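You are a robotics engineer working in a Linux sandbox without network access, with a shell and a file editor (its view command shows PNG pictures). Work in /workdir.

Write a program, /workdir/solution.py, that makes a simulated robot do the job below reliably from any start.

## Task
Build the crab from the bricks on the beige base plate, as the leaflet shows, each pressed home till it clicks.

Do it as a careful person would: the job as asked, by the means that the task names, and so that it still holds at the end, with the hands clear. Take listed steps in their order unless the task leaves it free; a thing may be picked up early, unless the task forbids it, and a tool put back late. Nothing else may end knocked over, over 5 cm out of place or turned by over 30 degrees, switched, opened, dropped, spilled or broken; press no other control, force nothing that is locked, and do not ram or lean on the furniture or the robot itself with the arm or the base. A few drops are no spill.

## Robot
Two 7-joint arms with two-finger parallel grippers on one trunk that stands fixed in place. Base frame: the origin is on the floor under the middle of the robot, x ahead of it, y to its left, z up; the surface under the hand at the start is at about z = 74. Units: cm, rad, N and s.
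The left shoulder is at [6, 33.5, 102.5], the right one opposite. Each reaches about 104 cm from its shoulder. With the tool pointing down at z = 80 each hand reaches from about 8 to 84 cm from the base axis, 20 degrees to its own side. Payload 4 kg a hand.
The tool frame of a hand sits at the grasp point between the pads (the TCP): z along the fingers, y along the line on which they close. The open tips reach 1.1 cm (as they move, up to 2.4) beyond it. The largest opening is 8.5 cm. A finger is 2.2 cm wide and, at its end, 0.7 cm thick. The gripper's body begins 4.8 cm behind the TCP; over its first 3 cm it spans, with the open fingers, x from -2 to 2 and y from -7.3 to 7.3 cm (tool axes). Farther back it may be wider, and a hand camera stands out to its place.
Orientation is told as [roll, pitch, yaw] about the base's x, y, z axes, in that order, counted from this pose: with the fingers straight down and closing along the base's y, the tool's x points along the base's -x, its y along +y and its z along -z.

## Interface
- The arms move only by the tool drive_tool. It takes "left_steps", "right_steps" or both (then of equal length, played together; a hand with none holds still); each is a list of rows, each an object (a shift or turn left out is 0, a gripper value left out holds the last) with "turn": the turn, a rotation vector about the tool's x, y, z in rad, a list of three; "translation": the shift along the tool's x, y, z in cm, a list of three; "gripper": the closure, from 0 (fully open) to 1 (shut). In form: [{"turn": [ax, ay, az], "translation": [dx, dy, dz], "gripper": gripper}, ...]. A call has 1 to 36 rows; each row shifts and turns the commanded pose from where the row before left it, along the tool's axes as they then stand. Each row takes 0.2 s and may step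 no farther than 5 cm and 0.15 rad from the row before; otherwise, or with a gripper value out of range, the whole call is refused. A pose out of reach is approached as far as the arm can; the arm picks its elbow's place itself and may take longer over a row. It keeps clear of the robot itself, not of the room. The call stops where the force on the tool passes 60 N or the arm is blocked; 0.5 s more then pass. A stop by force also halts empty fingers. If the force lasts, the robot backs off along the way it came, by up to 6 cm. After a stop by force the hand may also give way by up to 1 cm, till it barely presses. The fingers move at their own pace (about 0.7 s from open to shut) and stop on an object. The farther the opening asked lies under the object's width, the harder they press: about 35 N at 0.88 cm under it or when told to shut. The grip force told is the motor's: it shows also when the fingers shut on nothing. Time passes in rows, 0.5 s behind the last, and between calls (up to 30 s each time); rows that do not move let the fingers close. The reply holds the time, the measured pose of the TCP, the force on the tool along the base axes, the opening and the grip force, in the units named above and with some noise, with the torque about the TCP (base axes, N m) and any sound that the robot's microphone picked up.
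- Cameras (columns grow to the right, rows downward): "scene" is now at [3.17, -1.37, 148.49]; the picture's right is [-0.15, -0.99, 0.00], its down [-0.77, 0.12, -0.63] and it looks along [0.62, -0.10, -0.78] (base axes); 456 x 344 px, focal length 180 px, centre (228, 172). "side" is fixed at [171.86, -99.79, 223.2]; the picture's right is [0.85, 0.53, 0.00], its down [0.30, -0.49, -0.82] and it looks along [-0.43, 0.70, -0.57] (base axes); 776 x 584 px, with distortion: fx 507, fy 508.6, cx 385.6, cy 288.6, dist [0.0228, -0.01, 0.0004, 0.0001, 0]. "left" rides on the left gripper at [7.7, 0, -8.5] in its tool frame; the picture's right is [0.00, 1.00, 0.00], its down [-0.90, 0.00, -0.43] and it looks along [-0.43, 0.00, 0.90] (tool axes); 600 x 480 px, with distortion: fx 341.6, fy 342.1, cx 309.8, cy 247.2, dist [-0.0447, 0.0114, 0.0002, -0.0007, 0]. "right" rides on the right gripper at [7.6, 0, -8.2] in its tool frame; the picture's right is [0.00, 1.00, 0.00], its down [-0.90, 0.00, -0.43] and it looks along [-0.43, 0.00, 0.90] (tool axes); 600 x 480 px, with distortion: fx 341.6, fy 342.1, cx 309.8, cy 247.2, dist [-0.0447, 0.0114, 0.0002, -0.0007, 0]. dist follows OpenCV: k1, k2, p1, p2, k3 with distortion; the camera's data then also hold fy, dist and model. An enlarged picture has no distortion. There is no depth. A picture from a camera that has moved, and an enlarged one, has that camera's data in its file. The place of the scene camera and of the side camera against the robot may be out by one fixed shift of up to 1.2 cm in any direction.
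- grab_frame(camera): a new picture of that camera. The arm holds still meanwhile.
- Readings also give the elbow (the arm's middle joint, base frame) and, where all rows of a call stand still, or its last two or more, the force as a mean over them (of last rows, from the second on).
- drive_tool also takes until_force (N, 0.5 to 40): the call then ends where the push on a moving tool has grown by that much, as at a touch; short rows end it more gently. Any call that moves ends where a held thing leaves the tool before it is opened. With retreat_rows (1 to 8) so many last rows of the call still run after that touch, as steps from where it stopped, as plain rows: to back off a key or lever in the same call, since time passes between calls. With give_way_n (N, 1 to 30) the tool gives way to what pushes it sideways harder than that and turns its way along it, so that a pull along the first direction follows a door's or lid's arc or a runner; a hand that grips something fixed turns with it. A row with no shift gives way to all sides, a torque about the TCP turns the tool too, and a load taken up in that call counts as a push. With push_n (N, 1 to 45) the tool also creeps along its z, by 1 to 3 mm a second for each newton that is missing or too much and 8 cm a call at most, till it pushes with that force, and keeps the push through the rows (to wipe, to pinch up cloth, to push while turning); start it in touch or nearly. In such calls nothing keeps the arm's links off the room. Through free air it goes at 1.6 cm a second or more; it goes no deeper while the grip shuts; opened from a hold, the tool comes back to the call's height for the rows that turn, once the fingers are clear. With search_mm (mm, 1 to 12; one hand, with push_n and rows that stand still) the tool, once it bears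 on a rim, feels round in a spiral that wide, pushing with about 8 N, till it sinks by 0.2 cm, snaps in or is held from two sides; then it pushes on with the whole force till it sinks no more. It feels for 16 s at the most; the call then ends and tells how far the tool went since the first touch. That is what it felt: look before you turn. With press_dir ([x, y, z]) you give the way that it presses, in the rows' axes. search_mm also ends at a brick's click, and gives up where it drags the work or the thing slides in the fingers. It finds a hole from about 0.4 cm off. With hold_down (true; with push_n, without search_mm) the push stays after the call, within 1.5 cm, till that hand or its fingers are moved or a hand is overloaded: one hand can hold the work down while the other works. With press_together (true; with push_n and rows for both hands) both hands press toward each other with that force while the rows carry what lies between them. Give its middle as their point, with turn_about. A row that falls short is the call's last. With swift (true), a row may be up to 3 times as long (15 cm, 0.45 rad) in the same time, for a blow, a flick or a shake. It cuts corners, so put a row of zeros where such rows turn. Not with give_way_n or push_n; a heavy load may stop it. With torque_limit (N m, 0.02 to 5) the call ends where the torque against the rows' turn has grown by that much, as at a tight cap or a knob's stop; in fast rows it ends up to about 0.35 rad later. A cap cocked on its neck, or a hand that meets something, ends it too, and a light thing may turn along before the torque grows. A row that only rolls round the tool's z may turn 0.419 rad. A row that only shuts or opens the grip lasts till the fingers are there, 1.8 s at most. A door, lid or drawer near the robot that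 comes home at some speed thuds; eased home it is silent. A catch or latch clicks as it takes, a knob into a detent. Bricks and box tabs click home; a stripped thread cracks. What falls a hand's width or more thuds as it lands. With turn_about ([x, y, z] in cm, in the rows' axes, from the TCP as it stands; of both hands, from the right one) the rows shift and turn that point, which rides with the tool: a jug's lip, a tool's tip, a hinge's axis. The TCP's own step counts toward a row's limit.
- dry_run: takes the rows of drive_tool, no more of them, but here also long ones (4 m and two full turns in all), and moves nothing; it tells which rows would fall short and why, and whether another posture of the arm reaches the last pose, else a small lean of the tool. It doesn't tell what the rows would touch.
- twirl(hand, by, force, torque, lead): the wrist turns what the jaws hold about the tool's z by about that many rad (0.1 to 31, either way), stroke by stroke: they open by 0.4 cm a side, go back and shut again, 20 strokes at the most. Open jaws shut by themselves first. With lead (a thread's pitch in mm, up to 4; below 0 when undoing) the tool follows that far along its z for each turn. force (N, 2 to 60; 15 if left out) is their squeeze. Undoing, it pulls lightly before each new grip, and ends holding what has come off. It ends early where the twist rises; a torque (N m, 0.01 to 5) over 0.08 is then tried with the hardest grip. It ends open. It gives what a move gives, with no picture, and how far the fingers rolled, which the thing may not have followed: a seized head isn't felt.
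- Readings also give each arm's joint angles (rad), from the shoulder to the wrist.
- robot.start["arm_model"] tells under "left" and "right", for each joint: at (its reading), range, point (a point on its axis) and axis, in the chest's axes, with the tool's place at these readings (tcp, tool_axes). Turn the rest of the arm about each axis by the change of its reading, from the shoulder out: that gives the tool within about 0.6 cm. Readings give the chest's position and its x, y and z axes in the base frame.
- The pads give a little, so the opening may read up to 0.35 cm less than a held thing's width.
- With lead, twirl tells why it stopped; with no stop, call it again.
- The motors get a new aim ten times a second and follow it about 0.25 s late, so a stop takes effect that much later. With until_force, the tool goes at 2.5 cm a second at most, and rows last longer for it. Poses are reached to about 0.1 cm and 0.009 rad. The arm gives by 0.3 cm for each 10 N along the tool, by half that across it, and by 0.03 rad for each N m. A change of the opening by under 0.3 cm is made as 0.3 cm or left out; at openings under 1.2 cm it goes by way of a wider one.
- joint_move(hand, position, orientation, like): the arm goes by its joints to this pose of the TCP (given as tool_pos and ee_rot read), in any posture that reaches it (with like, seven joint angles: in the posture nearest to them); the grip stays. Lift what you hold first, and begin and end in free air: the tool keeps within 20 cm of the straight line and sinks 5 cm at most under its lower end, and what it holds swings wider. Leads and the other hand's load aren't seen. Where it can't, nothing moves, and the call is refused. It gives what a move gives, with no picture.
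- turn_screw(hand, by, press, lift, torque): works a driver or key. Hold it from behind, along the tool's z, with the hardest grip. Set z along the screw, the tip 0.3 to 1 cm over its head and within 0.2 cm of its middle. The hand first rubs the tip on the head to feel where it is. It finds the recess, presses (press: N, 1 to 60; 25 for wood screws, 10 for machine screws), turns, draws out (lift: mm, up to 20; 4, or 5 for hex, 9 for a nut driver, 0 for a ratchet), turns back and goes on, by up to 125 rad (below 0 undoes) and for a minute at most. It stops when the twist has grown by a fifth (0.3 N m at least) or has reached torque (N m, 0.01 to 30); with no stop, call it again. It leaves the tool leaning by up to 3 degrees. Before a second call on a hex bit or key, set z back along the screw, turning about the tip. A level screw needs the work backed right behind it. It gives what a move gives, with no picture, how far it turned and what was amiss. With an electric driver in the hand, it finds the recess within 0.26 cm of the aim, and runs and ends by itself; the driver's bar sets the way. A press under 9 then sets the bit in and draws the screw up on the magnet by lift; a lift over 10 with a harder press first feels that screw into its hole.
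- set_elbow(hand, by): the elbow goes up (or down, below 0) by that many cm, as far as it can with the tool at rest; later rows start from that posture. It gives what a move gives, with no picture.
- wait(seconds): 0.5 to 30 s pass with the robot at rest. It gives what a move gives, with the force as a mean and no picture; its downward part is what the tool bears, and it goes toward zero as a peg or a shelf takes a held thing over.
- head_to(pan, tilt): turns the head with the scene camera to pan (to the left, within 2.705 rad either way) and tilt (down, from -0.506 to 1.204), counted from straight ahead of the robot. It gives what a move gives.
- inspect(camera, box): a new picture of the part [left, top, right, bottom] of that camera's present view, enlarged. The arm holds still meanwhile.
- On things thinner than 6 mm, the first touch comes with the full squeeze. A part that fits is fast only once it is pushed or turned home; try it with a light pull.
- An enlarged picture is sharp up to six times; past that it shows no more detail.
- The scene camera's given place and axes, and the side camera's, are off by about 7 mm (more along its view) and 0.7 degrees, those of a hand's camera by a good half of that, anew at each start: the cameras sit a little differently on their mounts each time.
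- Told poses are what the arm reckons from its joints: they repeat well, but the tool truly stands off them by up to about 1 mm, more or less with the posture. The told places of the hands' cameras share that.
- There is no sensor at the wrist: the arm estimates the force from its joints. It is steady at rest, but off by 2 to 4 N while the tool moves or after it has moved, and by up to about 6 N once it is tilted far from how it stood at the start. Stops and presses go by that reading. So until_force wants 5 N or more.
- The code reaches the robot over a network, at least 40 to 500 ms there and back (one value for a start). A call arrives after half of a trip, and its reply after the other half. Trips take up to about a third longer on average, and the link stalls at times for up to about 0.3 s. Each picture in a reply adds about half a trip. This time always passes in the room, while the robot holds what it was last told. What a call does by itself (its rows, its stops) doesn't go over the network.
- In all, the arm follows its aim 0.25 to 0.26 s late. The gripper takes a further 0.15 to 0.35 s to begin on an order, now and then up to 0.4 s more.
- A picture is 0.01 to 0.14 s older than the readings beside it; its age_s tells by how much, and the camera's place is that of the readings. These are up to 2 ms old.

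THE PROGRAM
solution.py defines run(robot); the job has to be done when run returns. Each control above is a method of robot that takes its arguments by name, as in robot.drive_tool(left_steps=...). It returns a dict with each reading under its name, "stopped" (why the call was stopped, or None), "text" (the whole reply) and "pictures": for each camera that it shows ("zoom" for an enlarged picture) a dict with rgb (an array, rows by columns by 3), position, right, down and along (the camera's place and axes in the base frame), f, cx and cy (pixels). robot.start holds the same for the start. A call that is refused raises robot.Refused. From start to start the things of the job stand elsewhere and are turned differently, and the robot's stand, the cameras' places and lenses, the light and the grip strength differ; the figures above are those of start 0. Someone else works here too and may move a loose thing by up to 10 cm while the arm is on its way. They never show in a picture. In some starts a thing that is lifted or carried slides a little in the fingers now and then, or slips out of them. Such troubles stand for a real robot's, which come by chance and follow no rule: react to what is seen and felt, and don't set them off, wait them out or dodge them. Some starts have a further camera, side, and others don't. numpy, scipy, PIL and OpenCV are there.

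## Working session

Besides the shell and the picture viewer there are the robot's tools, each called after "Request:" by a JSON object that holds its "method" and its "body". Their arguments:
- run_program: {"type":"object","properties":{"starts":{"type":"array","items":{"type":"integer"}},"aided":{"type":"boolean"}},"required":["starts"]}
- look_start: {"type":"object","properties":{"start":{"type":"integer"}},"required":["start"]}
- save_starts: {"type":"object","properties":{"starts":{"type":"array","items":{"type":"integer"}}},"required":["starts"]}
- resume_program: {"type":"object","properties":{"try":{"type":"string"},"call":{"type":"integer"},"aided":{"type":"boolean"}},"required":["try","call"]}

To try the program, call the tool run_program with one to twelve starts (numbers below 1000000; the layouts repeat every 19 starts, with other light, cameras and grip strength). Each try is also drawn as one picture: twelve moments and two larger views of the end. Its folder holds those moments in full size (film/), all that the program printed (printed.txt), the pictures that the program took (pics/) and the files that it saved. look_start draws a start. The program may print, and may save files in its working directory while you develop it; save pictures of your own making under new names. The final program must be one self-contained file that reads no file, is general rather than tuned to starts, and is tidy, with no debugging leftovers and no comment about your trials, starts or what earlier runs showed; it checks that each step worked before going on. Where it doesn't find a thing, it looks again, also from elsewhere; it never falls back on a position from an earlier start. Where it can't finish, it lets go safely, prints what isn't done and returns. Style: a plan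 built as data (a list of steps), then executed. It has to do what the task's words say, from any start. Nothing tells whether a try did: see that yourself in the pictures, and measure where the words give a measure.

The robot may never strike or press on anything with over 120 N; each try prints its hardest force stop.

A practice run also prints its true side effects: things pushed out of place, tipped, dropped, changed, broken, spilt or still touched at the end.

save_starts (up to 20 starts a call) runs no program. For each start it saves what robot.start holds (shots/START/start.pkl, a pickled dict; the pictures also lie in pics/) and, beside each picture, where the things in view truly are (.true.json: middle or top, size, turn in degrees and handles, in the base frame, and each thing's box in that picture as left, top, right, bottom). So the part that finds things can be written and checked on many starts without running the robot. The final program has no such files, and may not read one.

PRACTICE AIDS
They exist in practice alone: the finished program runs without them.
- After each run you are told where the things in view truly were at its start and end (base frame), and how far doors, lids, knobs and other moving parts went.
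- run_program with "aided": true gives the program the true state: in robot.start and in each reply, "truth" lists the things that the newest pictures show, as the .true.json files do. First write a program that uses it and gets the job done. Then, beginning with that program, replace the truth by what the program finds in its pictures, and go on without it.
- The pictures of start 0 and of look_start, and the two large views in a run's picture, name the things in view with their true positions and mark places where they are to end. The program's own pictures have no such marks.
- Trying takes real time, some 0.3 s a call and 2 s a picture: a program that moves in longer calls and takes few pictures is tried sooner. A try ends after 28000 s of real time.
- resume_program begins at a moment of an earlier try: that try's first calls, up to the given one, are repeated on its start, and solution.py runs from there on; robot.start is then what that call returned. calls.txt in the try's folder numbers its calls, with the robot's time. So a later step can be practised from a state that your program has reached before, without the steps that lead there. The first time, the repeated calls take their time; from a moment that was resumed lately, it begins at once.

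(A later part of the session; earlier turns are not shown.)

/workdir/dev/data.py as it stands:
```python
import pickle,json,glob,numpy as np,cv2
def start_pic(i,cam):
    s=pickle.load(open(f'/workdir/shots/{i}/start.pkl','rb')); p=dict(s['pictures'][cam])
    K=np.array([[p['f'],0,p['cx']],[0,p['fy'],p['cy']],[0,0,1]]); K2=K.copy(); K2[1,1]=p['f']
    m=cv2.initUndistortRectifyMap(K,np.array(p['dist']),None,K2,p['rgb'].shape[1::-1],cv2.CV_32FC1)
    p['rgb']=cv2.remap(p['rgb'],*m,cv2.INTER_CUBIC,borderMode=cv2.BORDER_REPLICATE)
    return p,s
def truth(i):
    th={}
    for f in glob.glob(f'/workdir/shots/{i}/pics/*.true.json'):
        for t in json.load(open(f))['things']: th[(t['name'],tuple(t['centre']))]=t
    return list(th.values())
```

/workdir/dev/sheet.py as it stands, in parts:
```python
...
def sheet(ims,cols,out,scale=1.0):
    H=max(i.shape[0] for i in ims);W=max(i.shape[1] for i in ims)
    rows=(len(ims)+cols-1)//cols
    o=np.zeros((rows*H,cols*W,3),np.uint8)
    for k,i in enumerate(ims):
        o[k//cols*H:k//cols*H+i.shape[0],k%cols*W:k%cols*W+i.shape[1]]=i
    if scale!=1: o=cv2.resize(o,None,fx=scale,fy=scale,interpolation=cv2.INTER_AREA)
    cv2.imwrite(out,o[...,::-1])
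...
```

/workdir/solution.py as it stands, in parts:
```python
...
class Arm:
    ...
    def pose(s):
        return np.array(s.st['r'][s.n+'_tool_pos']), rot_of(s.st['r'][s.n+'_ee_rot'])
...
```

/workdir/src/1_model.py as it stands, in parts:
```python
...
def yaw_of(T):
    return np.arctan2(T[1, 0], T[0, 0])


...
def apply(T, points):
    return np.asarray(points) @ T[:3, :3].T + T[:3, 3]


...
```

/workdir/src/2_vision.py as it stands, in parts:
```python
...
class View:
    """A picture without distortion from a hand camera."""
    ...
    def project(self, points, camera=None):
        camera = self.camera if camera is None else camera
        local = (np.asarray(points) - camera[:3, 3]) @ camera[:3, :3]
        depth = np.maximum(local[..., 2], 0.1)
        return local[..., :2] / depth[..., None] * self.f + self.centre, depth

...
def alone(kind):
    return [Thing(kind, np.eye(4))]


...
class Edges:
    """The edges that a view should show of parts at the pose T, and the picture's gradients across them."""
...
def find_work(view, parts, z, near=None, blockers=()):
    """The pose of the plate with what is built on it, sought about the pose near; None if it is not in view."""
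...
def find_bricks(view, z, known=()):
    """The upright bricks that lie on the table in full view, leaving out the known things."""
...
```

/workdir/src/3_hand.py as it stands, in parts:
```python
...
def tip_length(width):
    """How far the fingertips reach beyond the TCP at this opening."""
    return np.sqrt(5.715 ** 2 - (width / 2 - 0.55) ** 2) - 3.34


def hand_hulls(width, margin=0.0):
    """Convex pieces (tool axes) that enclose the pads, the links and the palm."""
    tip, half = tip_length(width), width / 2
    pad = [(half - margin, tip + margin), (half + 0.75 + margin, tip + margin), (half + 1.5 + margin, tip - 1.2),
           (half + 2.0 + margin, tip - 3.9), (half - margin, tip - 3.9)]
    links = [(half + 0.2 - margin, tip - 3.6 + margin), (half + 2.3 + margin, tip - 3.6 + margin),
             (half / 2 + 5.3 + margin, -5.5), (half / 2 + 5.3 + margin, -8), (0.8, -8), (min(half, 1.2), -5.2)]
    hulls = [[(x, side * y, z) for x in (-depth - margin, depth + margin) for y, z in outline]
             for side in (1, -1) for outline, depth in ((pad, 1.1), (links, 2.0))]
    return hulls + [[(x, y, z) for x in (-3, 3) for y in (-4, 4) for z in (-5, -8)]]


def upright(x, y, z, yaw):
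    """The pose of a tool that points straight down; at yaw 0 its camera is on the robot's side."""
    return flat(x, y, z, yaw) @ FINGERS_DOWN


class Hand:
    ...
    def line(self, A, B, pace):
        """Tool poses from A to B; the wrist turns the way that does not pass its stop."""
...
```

```bash
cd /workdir
cat > dev/build.py <<'E'
import sys,glob
parts=sorted(glob.glob('/workdir/src/[0-9]_*.py'))
text='\n'.join(open(p).read() for p in parts)
open('/workdir/dev/lib.py','w').write(text)
for extra in sys.argv[1:]:
    if extra!='final': text+='\n\n'+open(extra).read()
if len(sys.argv)>1: open('/workdir/solution.py','w').write(text)
E
cat > dev/draw.py <<'E'
from lib import *
def overlay(view,things,scale=2,labels=False):
    im=np.clip(view.smooth,0,255).astype(np.uint8)
    if labels:
        pal=np.array([[128,128,128],[0,160,160],[220,0,0],[255,140,0],[200,190,90],[255,255,255],[0,0,0],[120,0,160]],np.uint8)
        im=pal[view.labels]
    im=cv2.resize(im,None,fx=scale,fy=scale,interpolation=cv2.INTER_CUBIC)
    for c in cv2.findContours(view.covered.astype(np.uint8),cv2.RETR_LIST,cv2.CHAIN_APPROX_SIMPLE)[0]:
        cv2.polylines(im,[(c*scale).astype(np.int32)],True,(255,0,255),1)
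    for t in things:
        e=Edges(view,alone(t.kind),t.pose,[o for o in things if o is not t],0.1)
        if e.count>=20:
            for u,v in (e.uv+0.5)*scale-0.5:
                im[int(round(v)),int(round(u))]=(0,255,0) if t.kind.colour!=WHITE else (0,0,255)
    return im
E
cat > dev/t5.py <<'E'
import sys,time; sys.path.insert(0,'/workdir/dev')
from draw import *; from data import *; from sheet import sheet
ims=[]
for i in map(int,sys.argv[1:]):
  for cam in ('left','right'):
    p,s=start_pic(i,cam)
    tool=pose(s[cam+'_tool_pos'],Rotation.from_euler('xyz',s[cam+'_ee_rot']).as_matrix())@FINGERS_DOWN
    axes=np.array([p['right'],p['down'],p['along']]).T
    mount=np.linalg.inv(tool)@pose(p['position'],Rotation.from_matrix(axes).as_matrix())
    t0=time.time(); v=View(p,mount,np.eye(4),hand_hulls(8.5,0.6)); t1=time.time()
    W=find_work(v,alone(PLATE),74.0); t2=time.time()
    known=[Thing(PLATE,W)] if W is not None else []
    B=find_bricks(v,74.0,known); t3=time.time()
    T=truth(i); tp=[t for t in T if 'plate' in t['name']][0]
    print(i,cam,'%.2f %.2f %.2f'%(t1-t0,t2-t1,t3-t2),None if W is None else (W[:3,3].round(1),np.degrees(yaw_of(W)).round(1)),tp['centre'],tp['yaw'])
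    for b in B:
        t=min(T,key=lambda t:np.hypot(*(np.array(t['centre'][:2])-b.pose[:2,3])))
        d=np.array(t['centre'][:2])-b.pose[:2,3]
        print('   ',b.kind.name,b.pose[:3,3].round(1),np.degrees(yaw_of(b.pose)).round(),'|',(t['name'],d.round(1),t['yaw']) if np.hypot(*d)<2.5 else '')
    ims.append(overlay(v,known+B,1))
sheet(ims,2,'/workdir/dev/a.png')
E
python dev/build.py && python dev/t5.py 0 1
```

```text
0 left 0.01 0.22 1.78 None [73.2, -11.7, 74.5] -109.0
    red 2x6 brick [65.6 15.3 74. ] 95.0 | ('red two-by-six brick', array([-0.2,  0.4]), -85.0)
    red 2x3 sloped brick [79.5 16.7 74. ] -65.0 | ('red two-by-three sloped brick', array([-0.2,  0.5]), -66.0)
    red 2x4 brick [87.3 26.1 74. ] 66.0 | ('red two-by-four brick', array([-0.1,  0.5]), 66.0)
    red 2x4 sloped brick [64.7 27.8 74. ] -10.0 | ('red two-by-four sloped brick', array([-0.1,  0.5]), -10.0)
    orange 2x4 brick [55.3  7.8 74. ] 97.0 | ('orange two-by-four brick', array([-0.3,  0.4]), 96.0)
    orange 2x4 brick [78.2  8.2 74. ] 107.0 | ('orange two-by-four brick', array([-0.1,  0.4]), -74.0)
    orange 2x2 sloped brick [71.2 19.  74. ] -88.0 | ('orange two-by-two sloped brick', array([-0.1,  0.5]), -89.0)
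    white 2x4 brick [72.3 10.7 74. ] 84.0 | ('white two-by-four brick', array([-0.3,  0.4]), -96.0)
    white 2x2 brick [56.7 18.1 74. ] 61.0 | 
    white 2x4 brick [71.1 25.7 74. ] 82.0 | ('white two-by-four brick', array([-0.1,  0.5]), 81.0)
    black round brick [51.4 22.3 74. ] -0.0 | 
    black round brick [52.2 28.8 74. ] -0.0 | 
0 right 0.01 0.22 2.17 (array([ 73.3, -11.6,  73.4]), np.float64(-108.4)) [73.2, -11.7, 74.5] -109.0
    red 2x3 sloped brick [ 60.4 -45.7  74. ] -77.0 | ('red two-by-three sloped brick', array([ 0.3, -0.8]), -77.0)
    red 2x4 sloped brick [ 55.3 -38.1  73.9] -2.0 | 
    red 2x6 brick [ 82.7 -29.6  73.9] 94.0 | ('red two-by-six brick', array([ 0.9, -0.2]), -86.0)
    red 2x3 sloped brick [ 74.4 -29.9  74. ] 59.0 | ('red two-by-three sloped brick', array([ 0.6, -0.2]), 60.0)
    orange 2x2 sloped brick [ 54.8 -29.7  74. ] 71.0 | ('orange two-by-two sloped brick', array([-0. , -0.3]), 73.0)
    orange 2x4 brick [55.4  7.7 73.9] 95.0 | ('orange two-by-four brick', array([-0.4,  0.5]), 96.0)
1 left 0.01 0.20 1.80 (array([ 66.4, -10.4,  73.6]), np.float64(-63.7)) [66.4, -10.5, 74.5] -64.0
    red 2x6 brick [66.3 16.4 74. ] 92.0 | ('red two-by-six brick', array([ 0.2, -0. ]), -88.0)
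    red 2x3 sloped brick [76.2 20.5 74. ] -96.0 | ('red two-by-three sloped brick', array([ 0.2, -0. ]), -98.0)
    red 2x4 brick [84.  22.1 74. ] 56.0 | ('red two-by-four brick', array([ 0.3, -0. ]), 57.0)
    orange 2x4 brick [79.9  9.  74. ] 93.0 | ('orange two-by-four brick', array([ 0.3, -0.2]), -86.0)
    orange 2x4 brick [59.5 11.3 74. ] 103.0 | ('orange two-by-four brick', array([ 0.1, -0.1]), 103.0)
    orange 2x2 sloped brick [71.1 18.6 74. ] -90.0 | ('orange two-by-two sloped brick', array([ 0.2, -0.1]), -90.0)
    white 2x2 brick [53.3  7.5 74. ] 56.0 | 
    white 2x4 brick [71.3 10.  74. ] 86.0 | ('white two-by-four brick', array([ 0.3, -0.1]), -94.0)
    black round brick [58.6 25.2 74. ] -0.0 | 
    black round brick [52.5 27.7 74. ] 0.0 | 
1 right 0.01 0.22 2.01 (array([ 66.1, -10.3,  74.2]), np.float64(-63.4)) [66.4, -10.5, 74.5] -64.0
    red 2x3 sloped brick [ 61.7 -51.7  74. ] -81.0 | ('red two-by-three sloped brick', array([ 0.2, -0.3]), -82.0)
    red 2x4 sloped brick [ 57.1 -38.3  74. ] 14.0 | 
    orange 2x2 sloped brick [ 54.9 -26.4  74. ] 94.0 | ('orange two-by-two sloped brick', array([ 0.1, -0.2]), 94.0)
```

View /workdir/dev/a.png

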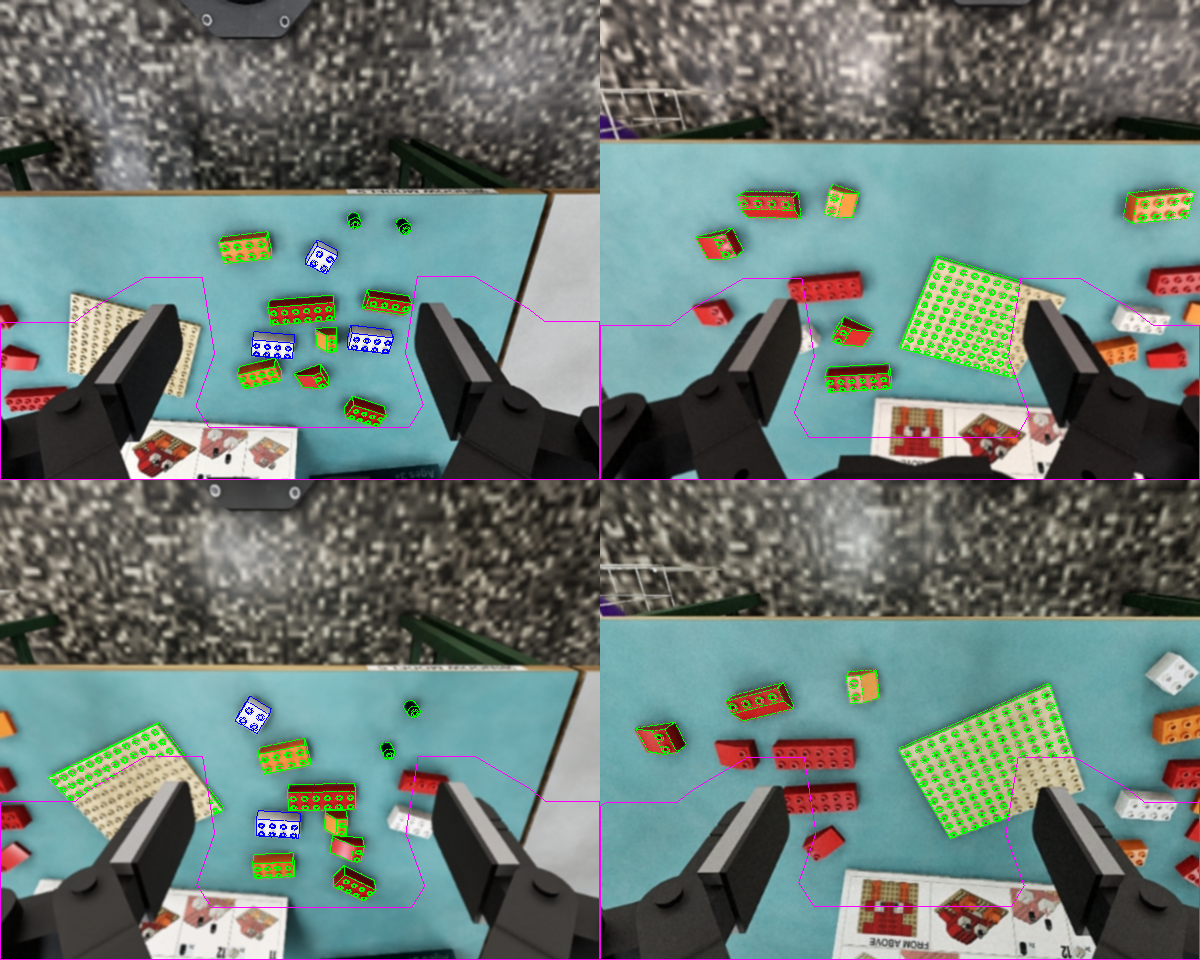

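```bash
cd /workdir; cat > dev/t6.py <<'E'
import sys,time,pickle; sys.path.insert(0,'/workdir/dev')
from draw import *; from sheet import sheet
P=pickle.load(open('/workdir/runs/005_start6/right_pics.pkl','rb'))
ims=[]
for k in map(int,sys.argv[1:]):
    q=P[k]; p=q['pic']
    tool=pose(q['pos'],Rotation.from_euler('xyz',q['rot']).as_matrix())@FINGERS_DOWN
    axes=np.array([p['right'],p['down'],p['along']]).T
    mount=np.linalg.inv(tool)@pose(p['position'],Rotation.from_matrix(axes).as_matrix())
    v=View(p,mount,np.eye(4),hand_hulls(q['w'],0.0))
    im=(255*(p['rgb']/255.)**0.55).astype(np.uint8)
    for h in hand_hulls(q['w'],0):
        uv=v.project(apply(v.tool,h))[0]
        cv2.polylines(im,[cv2.convexHull(uv.astype(np.float32)).astype(np.int32)],True,(255,0,255),1)
    print(k,q['tag'],q['w'],q['pos'],q['rot'],p['f'],im.shape)
    ims.append(im)
sheet(ims,2,'/workdir/dev/a.png',1.5)
E
python dev/t6.py 0 3 6 8
```

```text
0 cal 8.52 [64.04, -11.1, 88.11] [0.0, 0.0, 0.0] 327.4 (479, 600, 3)
3 pre 4.73 [71.96, -31.13, 84.06] [-0.001, 0.005, -1.583] 327.4 (479, 600, 3)
6 held 3.16 [72.05, -31.1, 81.1] [0.0, 0.002, -1.586] 327.4 (479, 600, 3)
8 hover 3.16 [64.26, -11.05, 79.09] [0.002, 0.0, -1.534] 327.4 (479, 600, 3)
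```

View /workdir/dev/a.png

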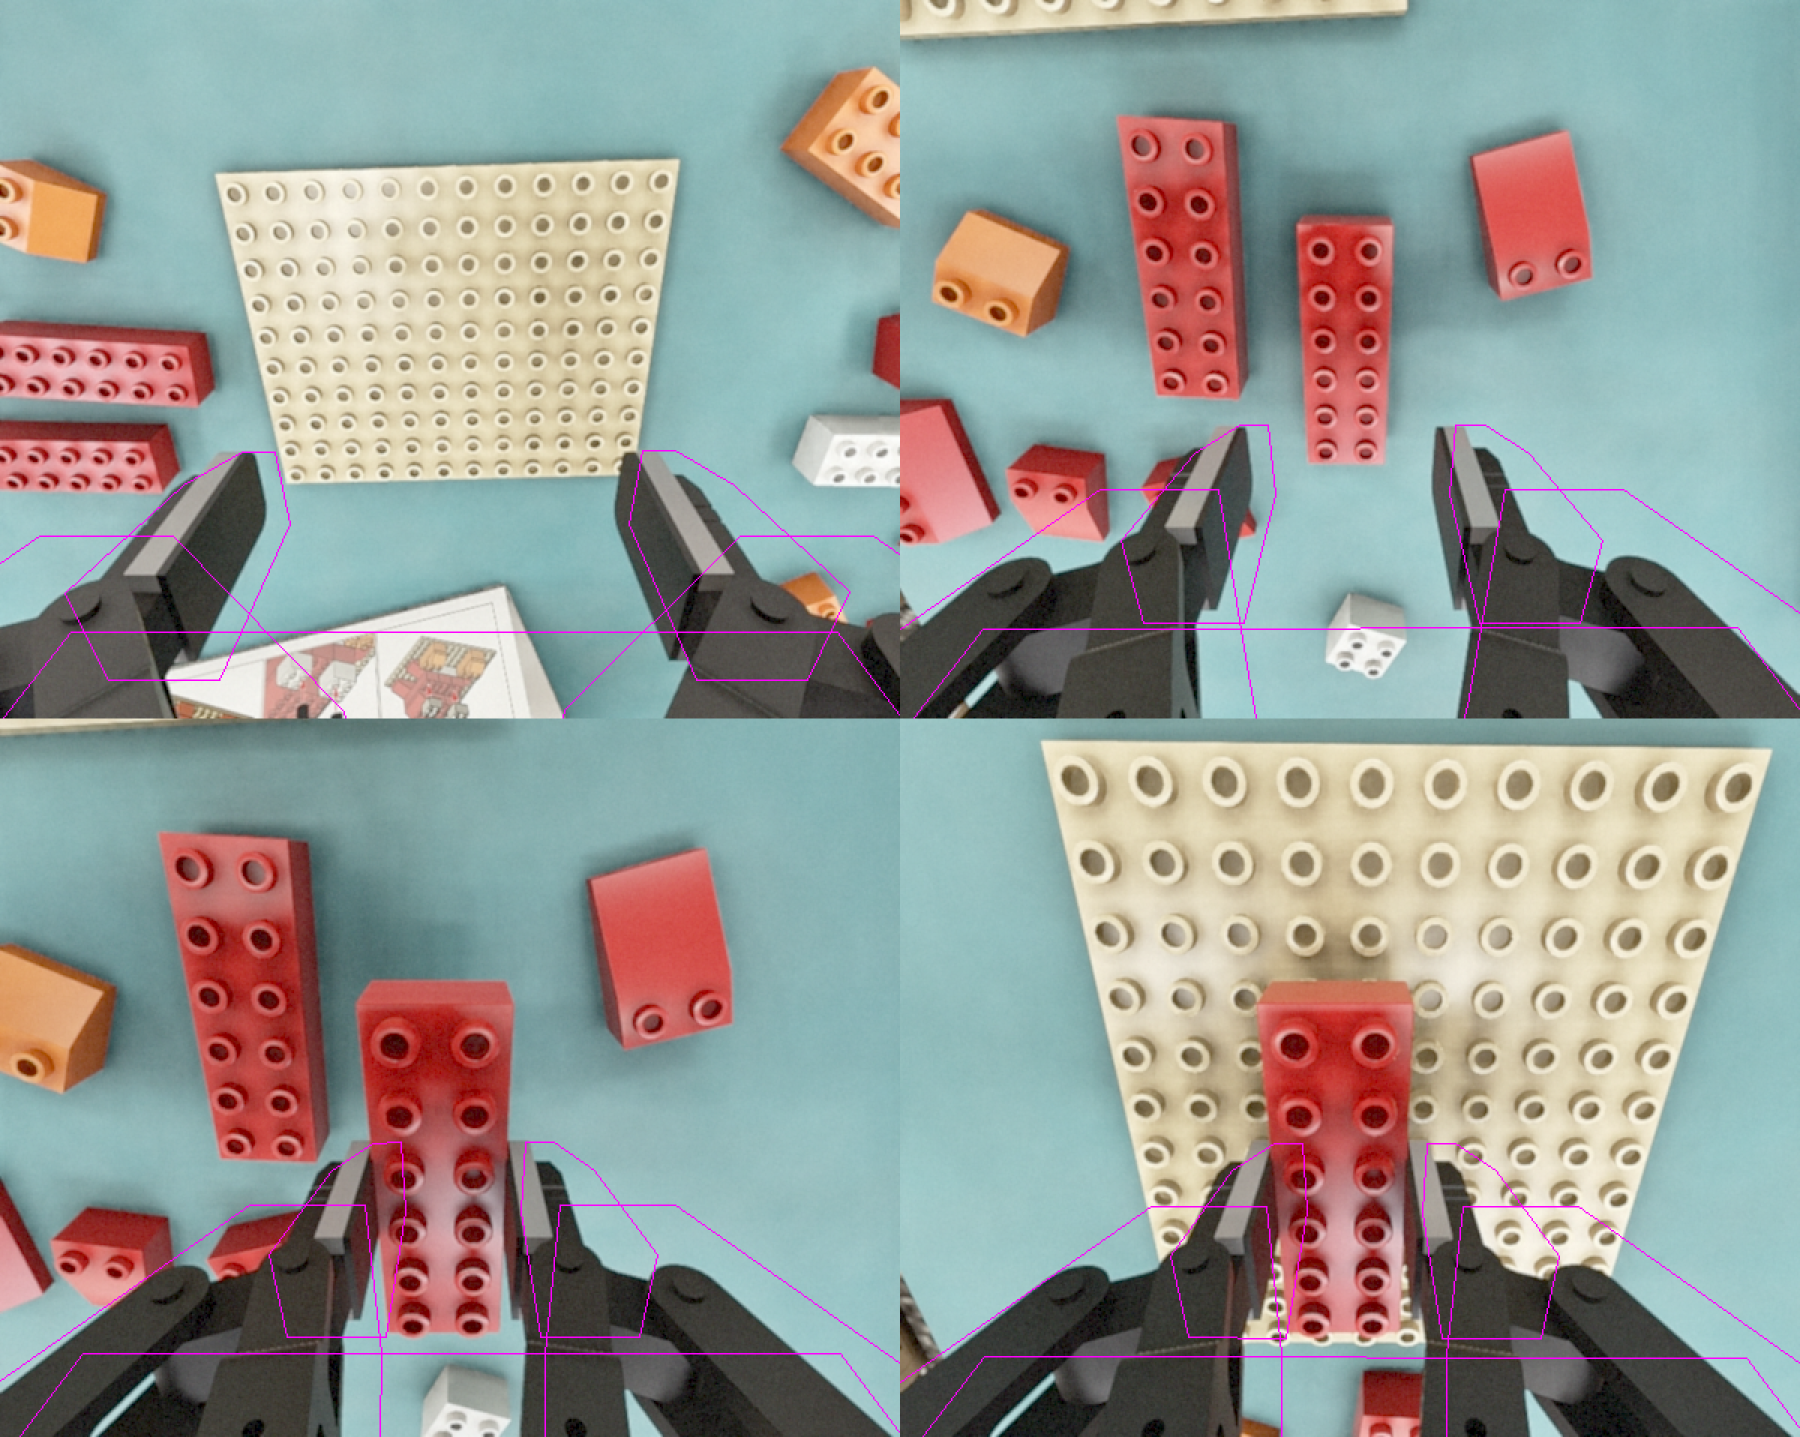

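```bash
cd /workdir; python - <<'E'
s=open('src/3_hand.py').read()
a=s.index('def hand_hulls'); b=s.index('def upright')
s=s[:a]+'''def hand_hulls(width, margin=0.0):
    """Convex pieces (tool axes) that enclose the pads, the links and the palm."""
    tip, half = tip_length(width), width / 2
    pad = [(half - margin, tip + margin / 2), (half + 0.75 + margin, tip + margin / 2), (half + 1.5 + margin, tip - 1.2),
           (half + 2.0 + margin, tip - 3.9), (half - margin, tip - 3.9)]
    links = [(half + 0.3 - margin, tip - 3.7), (half + 2.3 + margin, tip - 3.7), (half + 4.2 + margin, tip - 4.0),
             (half / 2 + 5.3 + margin, -8), (1.2 - margin, -8), (min(half, 1.6) - margin, -5.2)]
    hulls = [[(x, side * y, z) for x in (-depth - margin / 2, depth + margin / 2) for y, z in outline]
             for side in (1, -1) for outline, depth in ((pad, 1.1), (links, 1.45))]
    return hulls + [[(x, y, z) for x in (-2, 2) for y in (-4, 4) for z in (-4.8, -8)]]


'''+s[b:]
open('src/3_hand.py','w').write(s)
E
python dev/build.py; python dev/t6.py 0 3 6 8
```

```text
0 cal 8.52 [64.04, -11.1, 88.11] [0.0, 0.0, 0.0] 327.4 (479, 600, 3)
3 pre 4.73 [71.96, -31.13, 84.06] [-0.001, 0.005, -1.583] 327.4 (479, 600, 3)
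6 held 3.16 [72.05, -31.1, 81.1] [0.0, 0.002, -1.586] 327.4 (479, 600, 3)
8 hover 3.16 [64.26, -11.05, 79.09] [0.002, 0.0, -1.534] 327.4 (479, 600, 3)
```

View /workdir/dev/a.png

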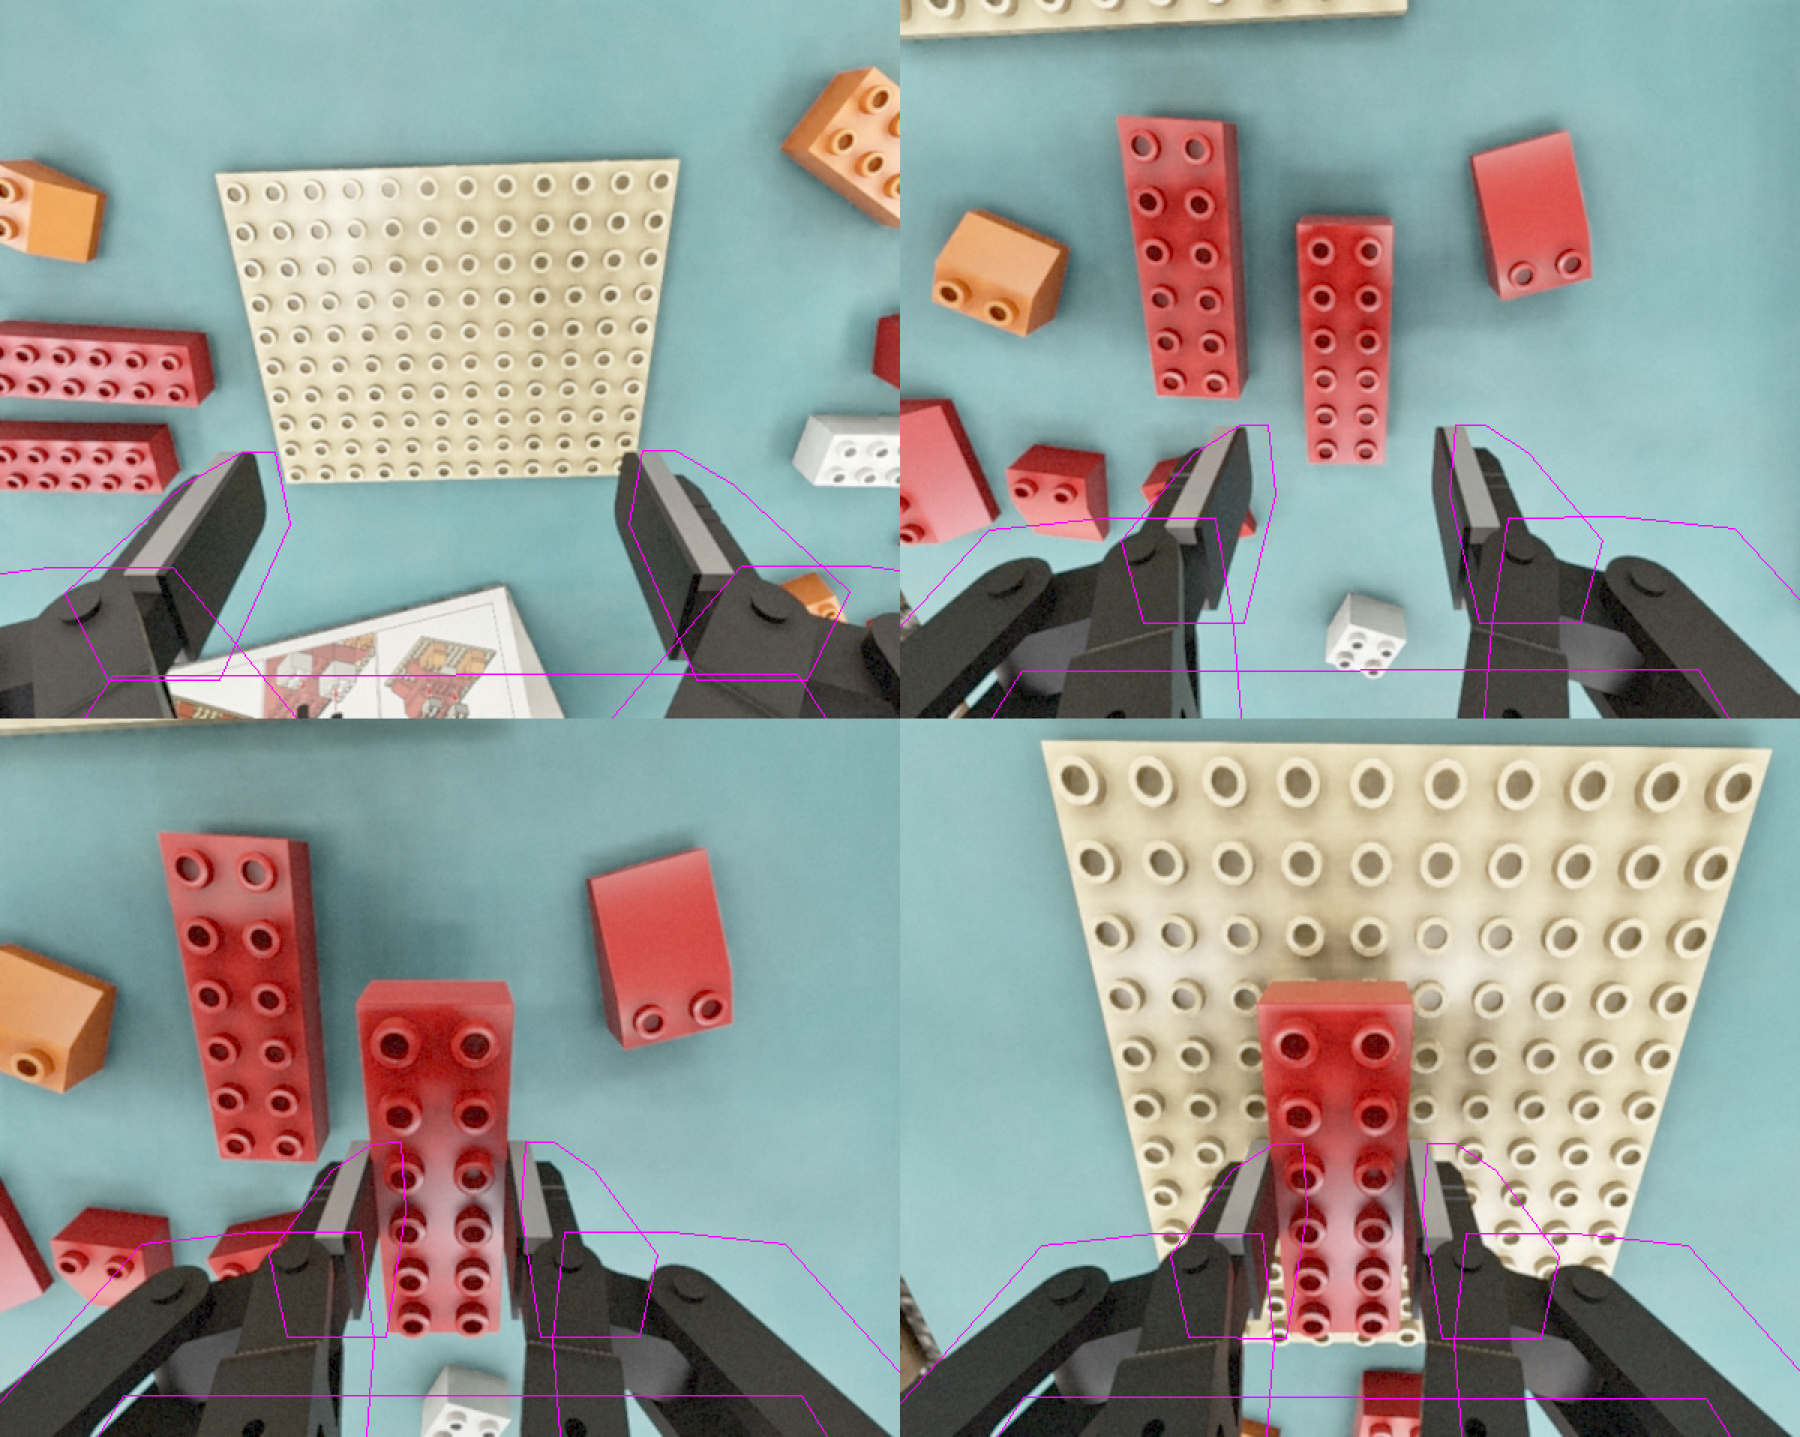

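```bash
cd /workdir; cat > dev/layouts.py <<'E'
import sys; sys.path.insert(0,'/workdir/dev')
from data import *; from sheet import sheet
ims=[]
S=4.4
def px(x,y): return (int((42-y)*S),int((100-x)*S))
for i in range(19):
    im=np.full((int(56*S),int(102*S),3),(90,160,160),np.uint8)
    for sy in (33.5,-33.5): cv2.circle(im,px(6,sy),int(72.4*S),(0,0,90),1)
    for t in truth(i):
        c=np.array(t['centre'][:2]); a=np.radians(t['yaw']); R=np.array([[np.cos(a),-np.sin(a)],[np.sin(a),np.cos(a)]])
        h=np.array(t['size'][:2])/2
        P=[px(*(c+R@(h*s))) for s in ((1,1),(1,-1),(-1,-1),(-1,1))]
        col={'r':(200,0,0),'o':(255,140,0),'w':(255,255,255),'b':(220,200,140)}[t['name'][0]]
        cv2.fillPoly(im,[np.array(P)],col)
        if 'slop' in t['name']: cv2.line(im,P[0],P[1],(0,0,0),2)
    cv2.putText(im,str(i),(5,20),0,0.7,(0,0,0),2); cv2.rectangle(im,(0,0),im.shape[1::-1],(0,0,0),1)
    ims.append(im)
sheet(ims,4,'/workdir/dev/a.png')
E
python dev/layouts.py
```

```text
(no output)
```

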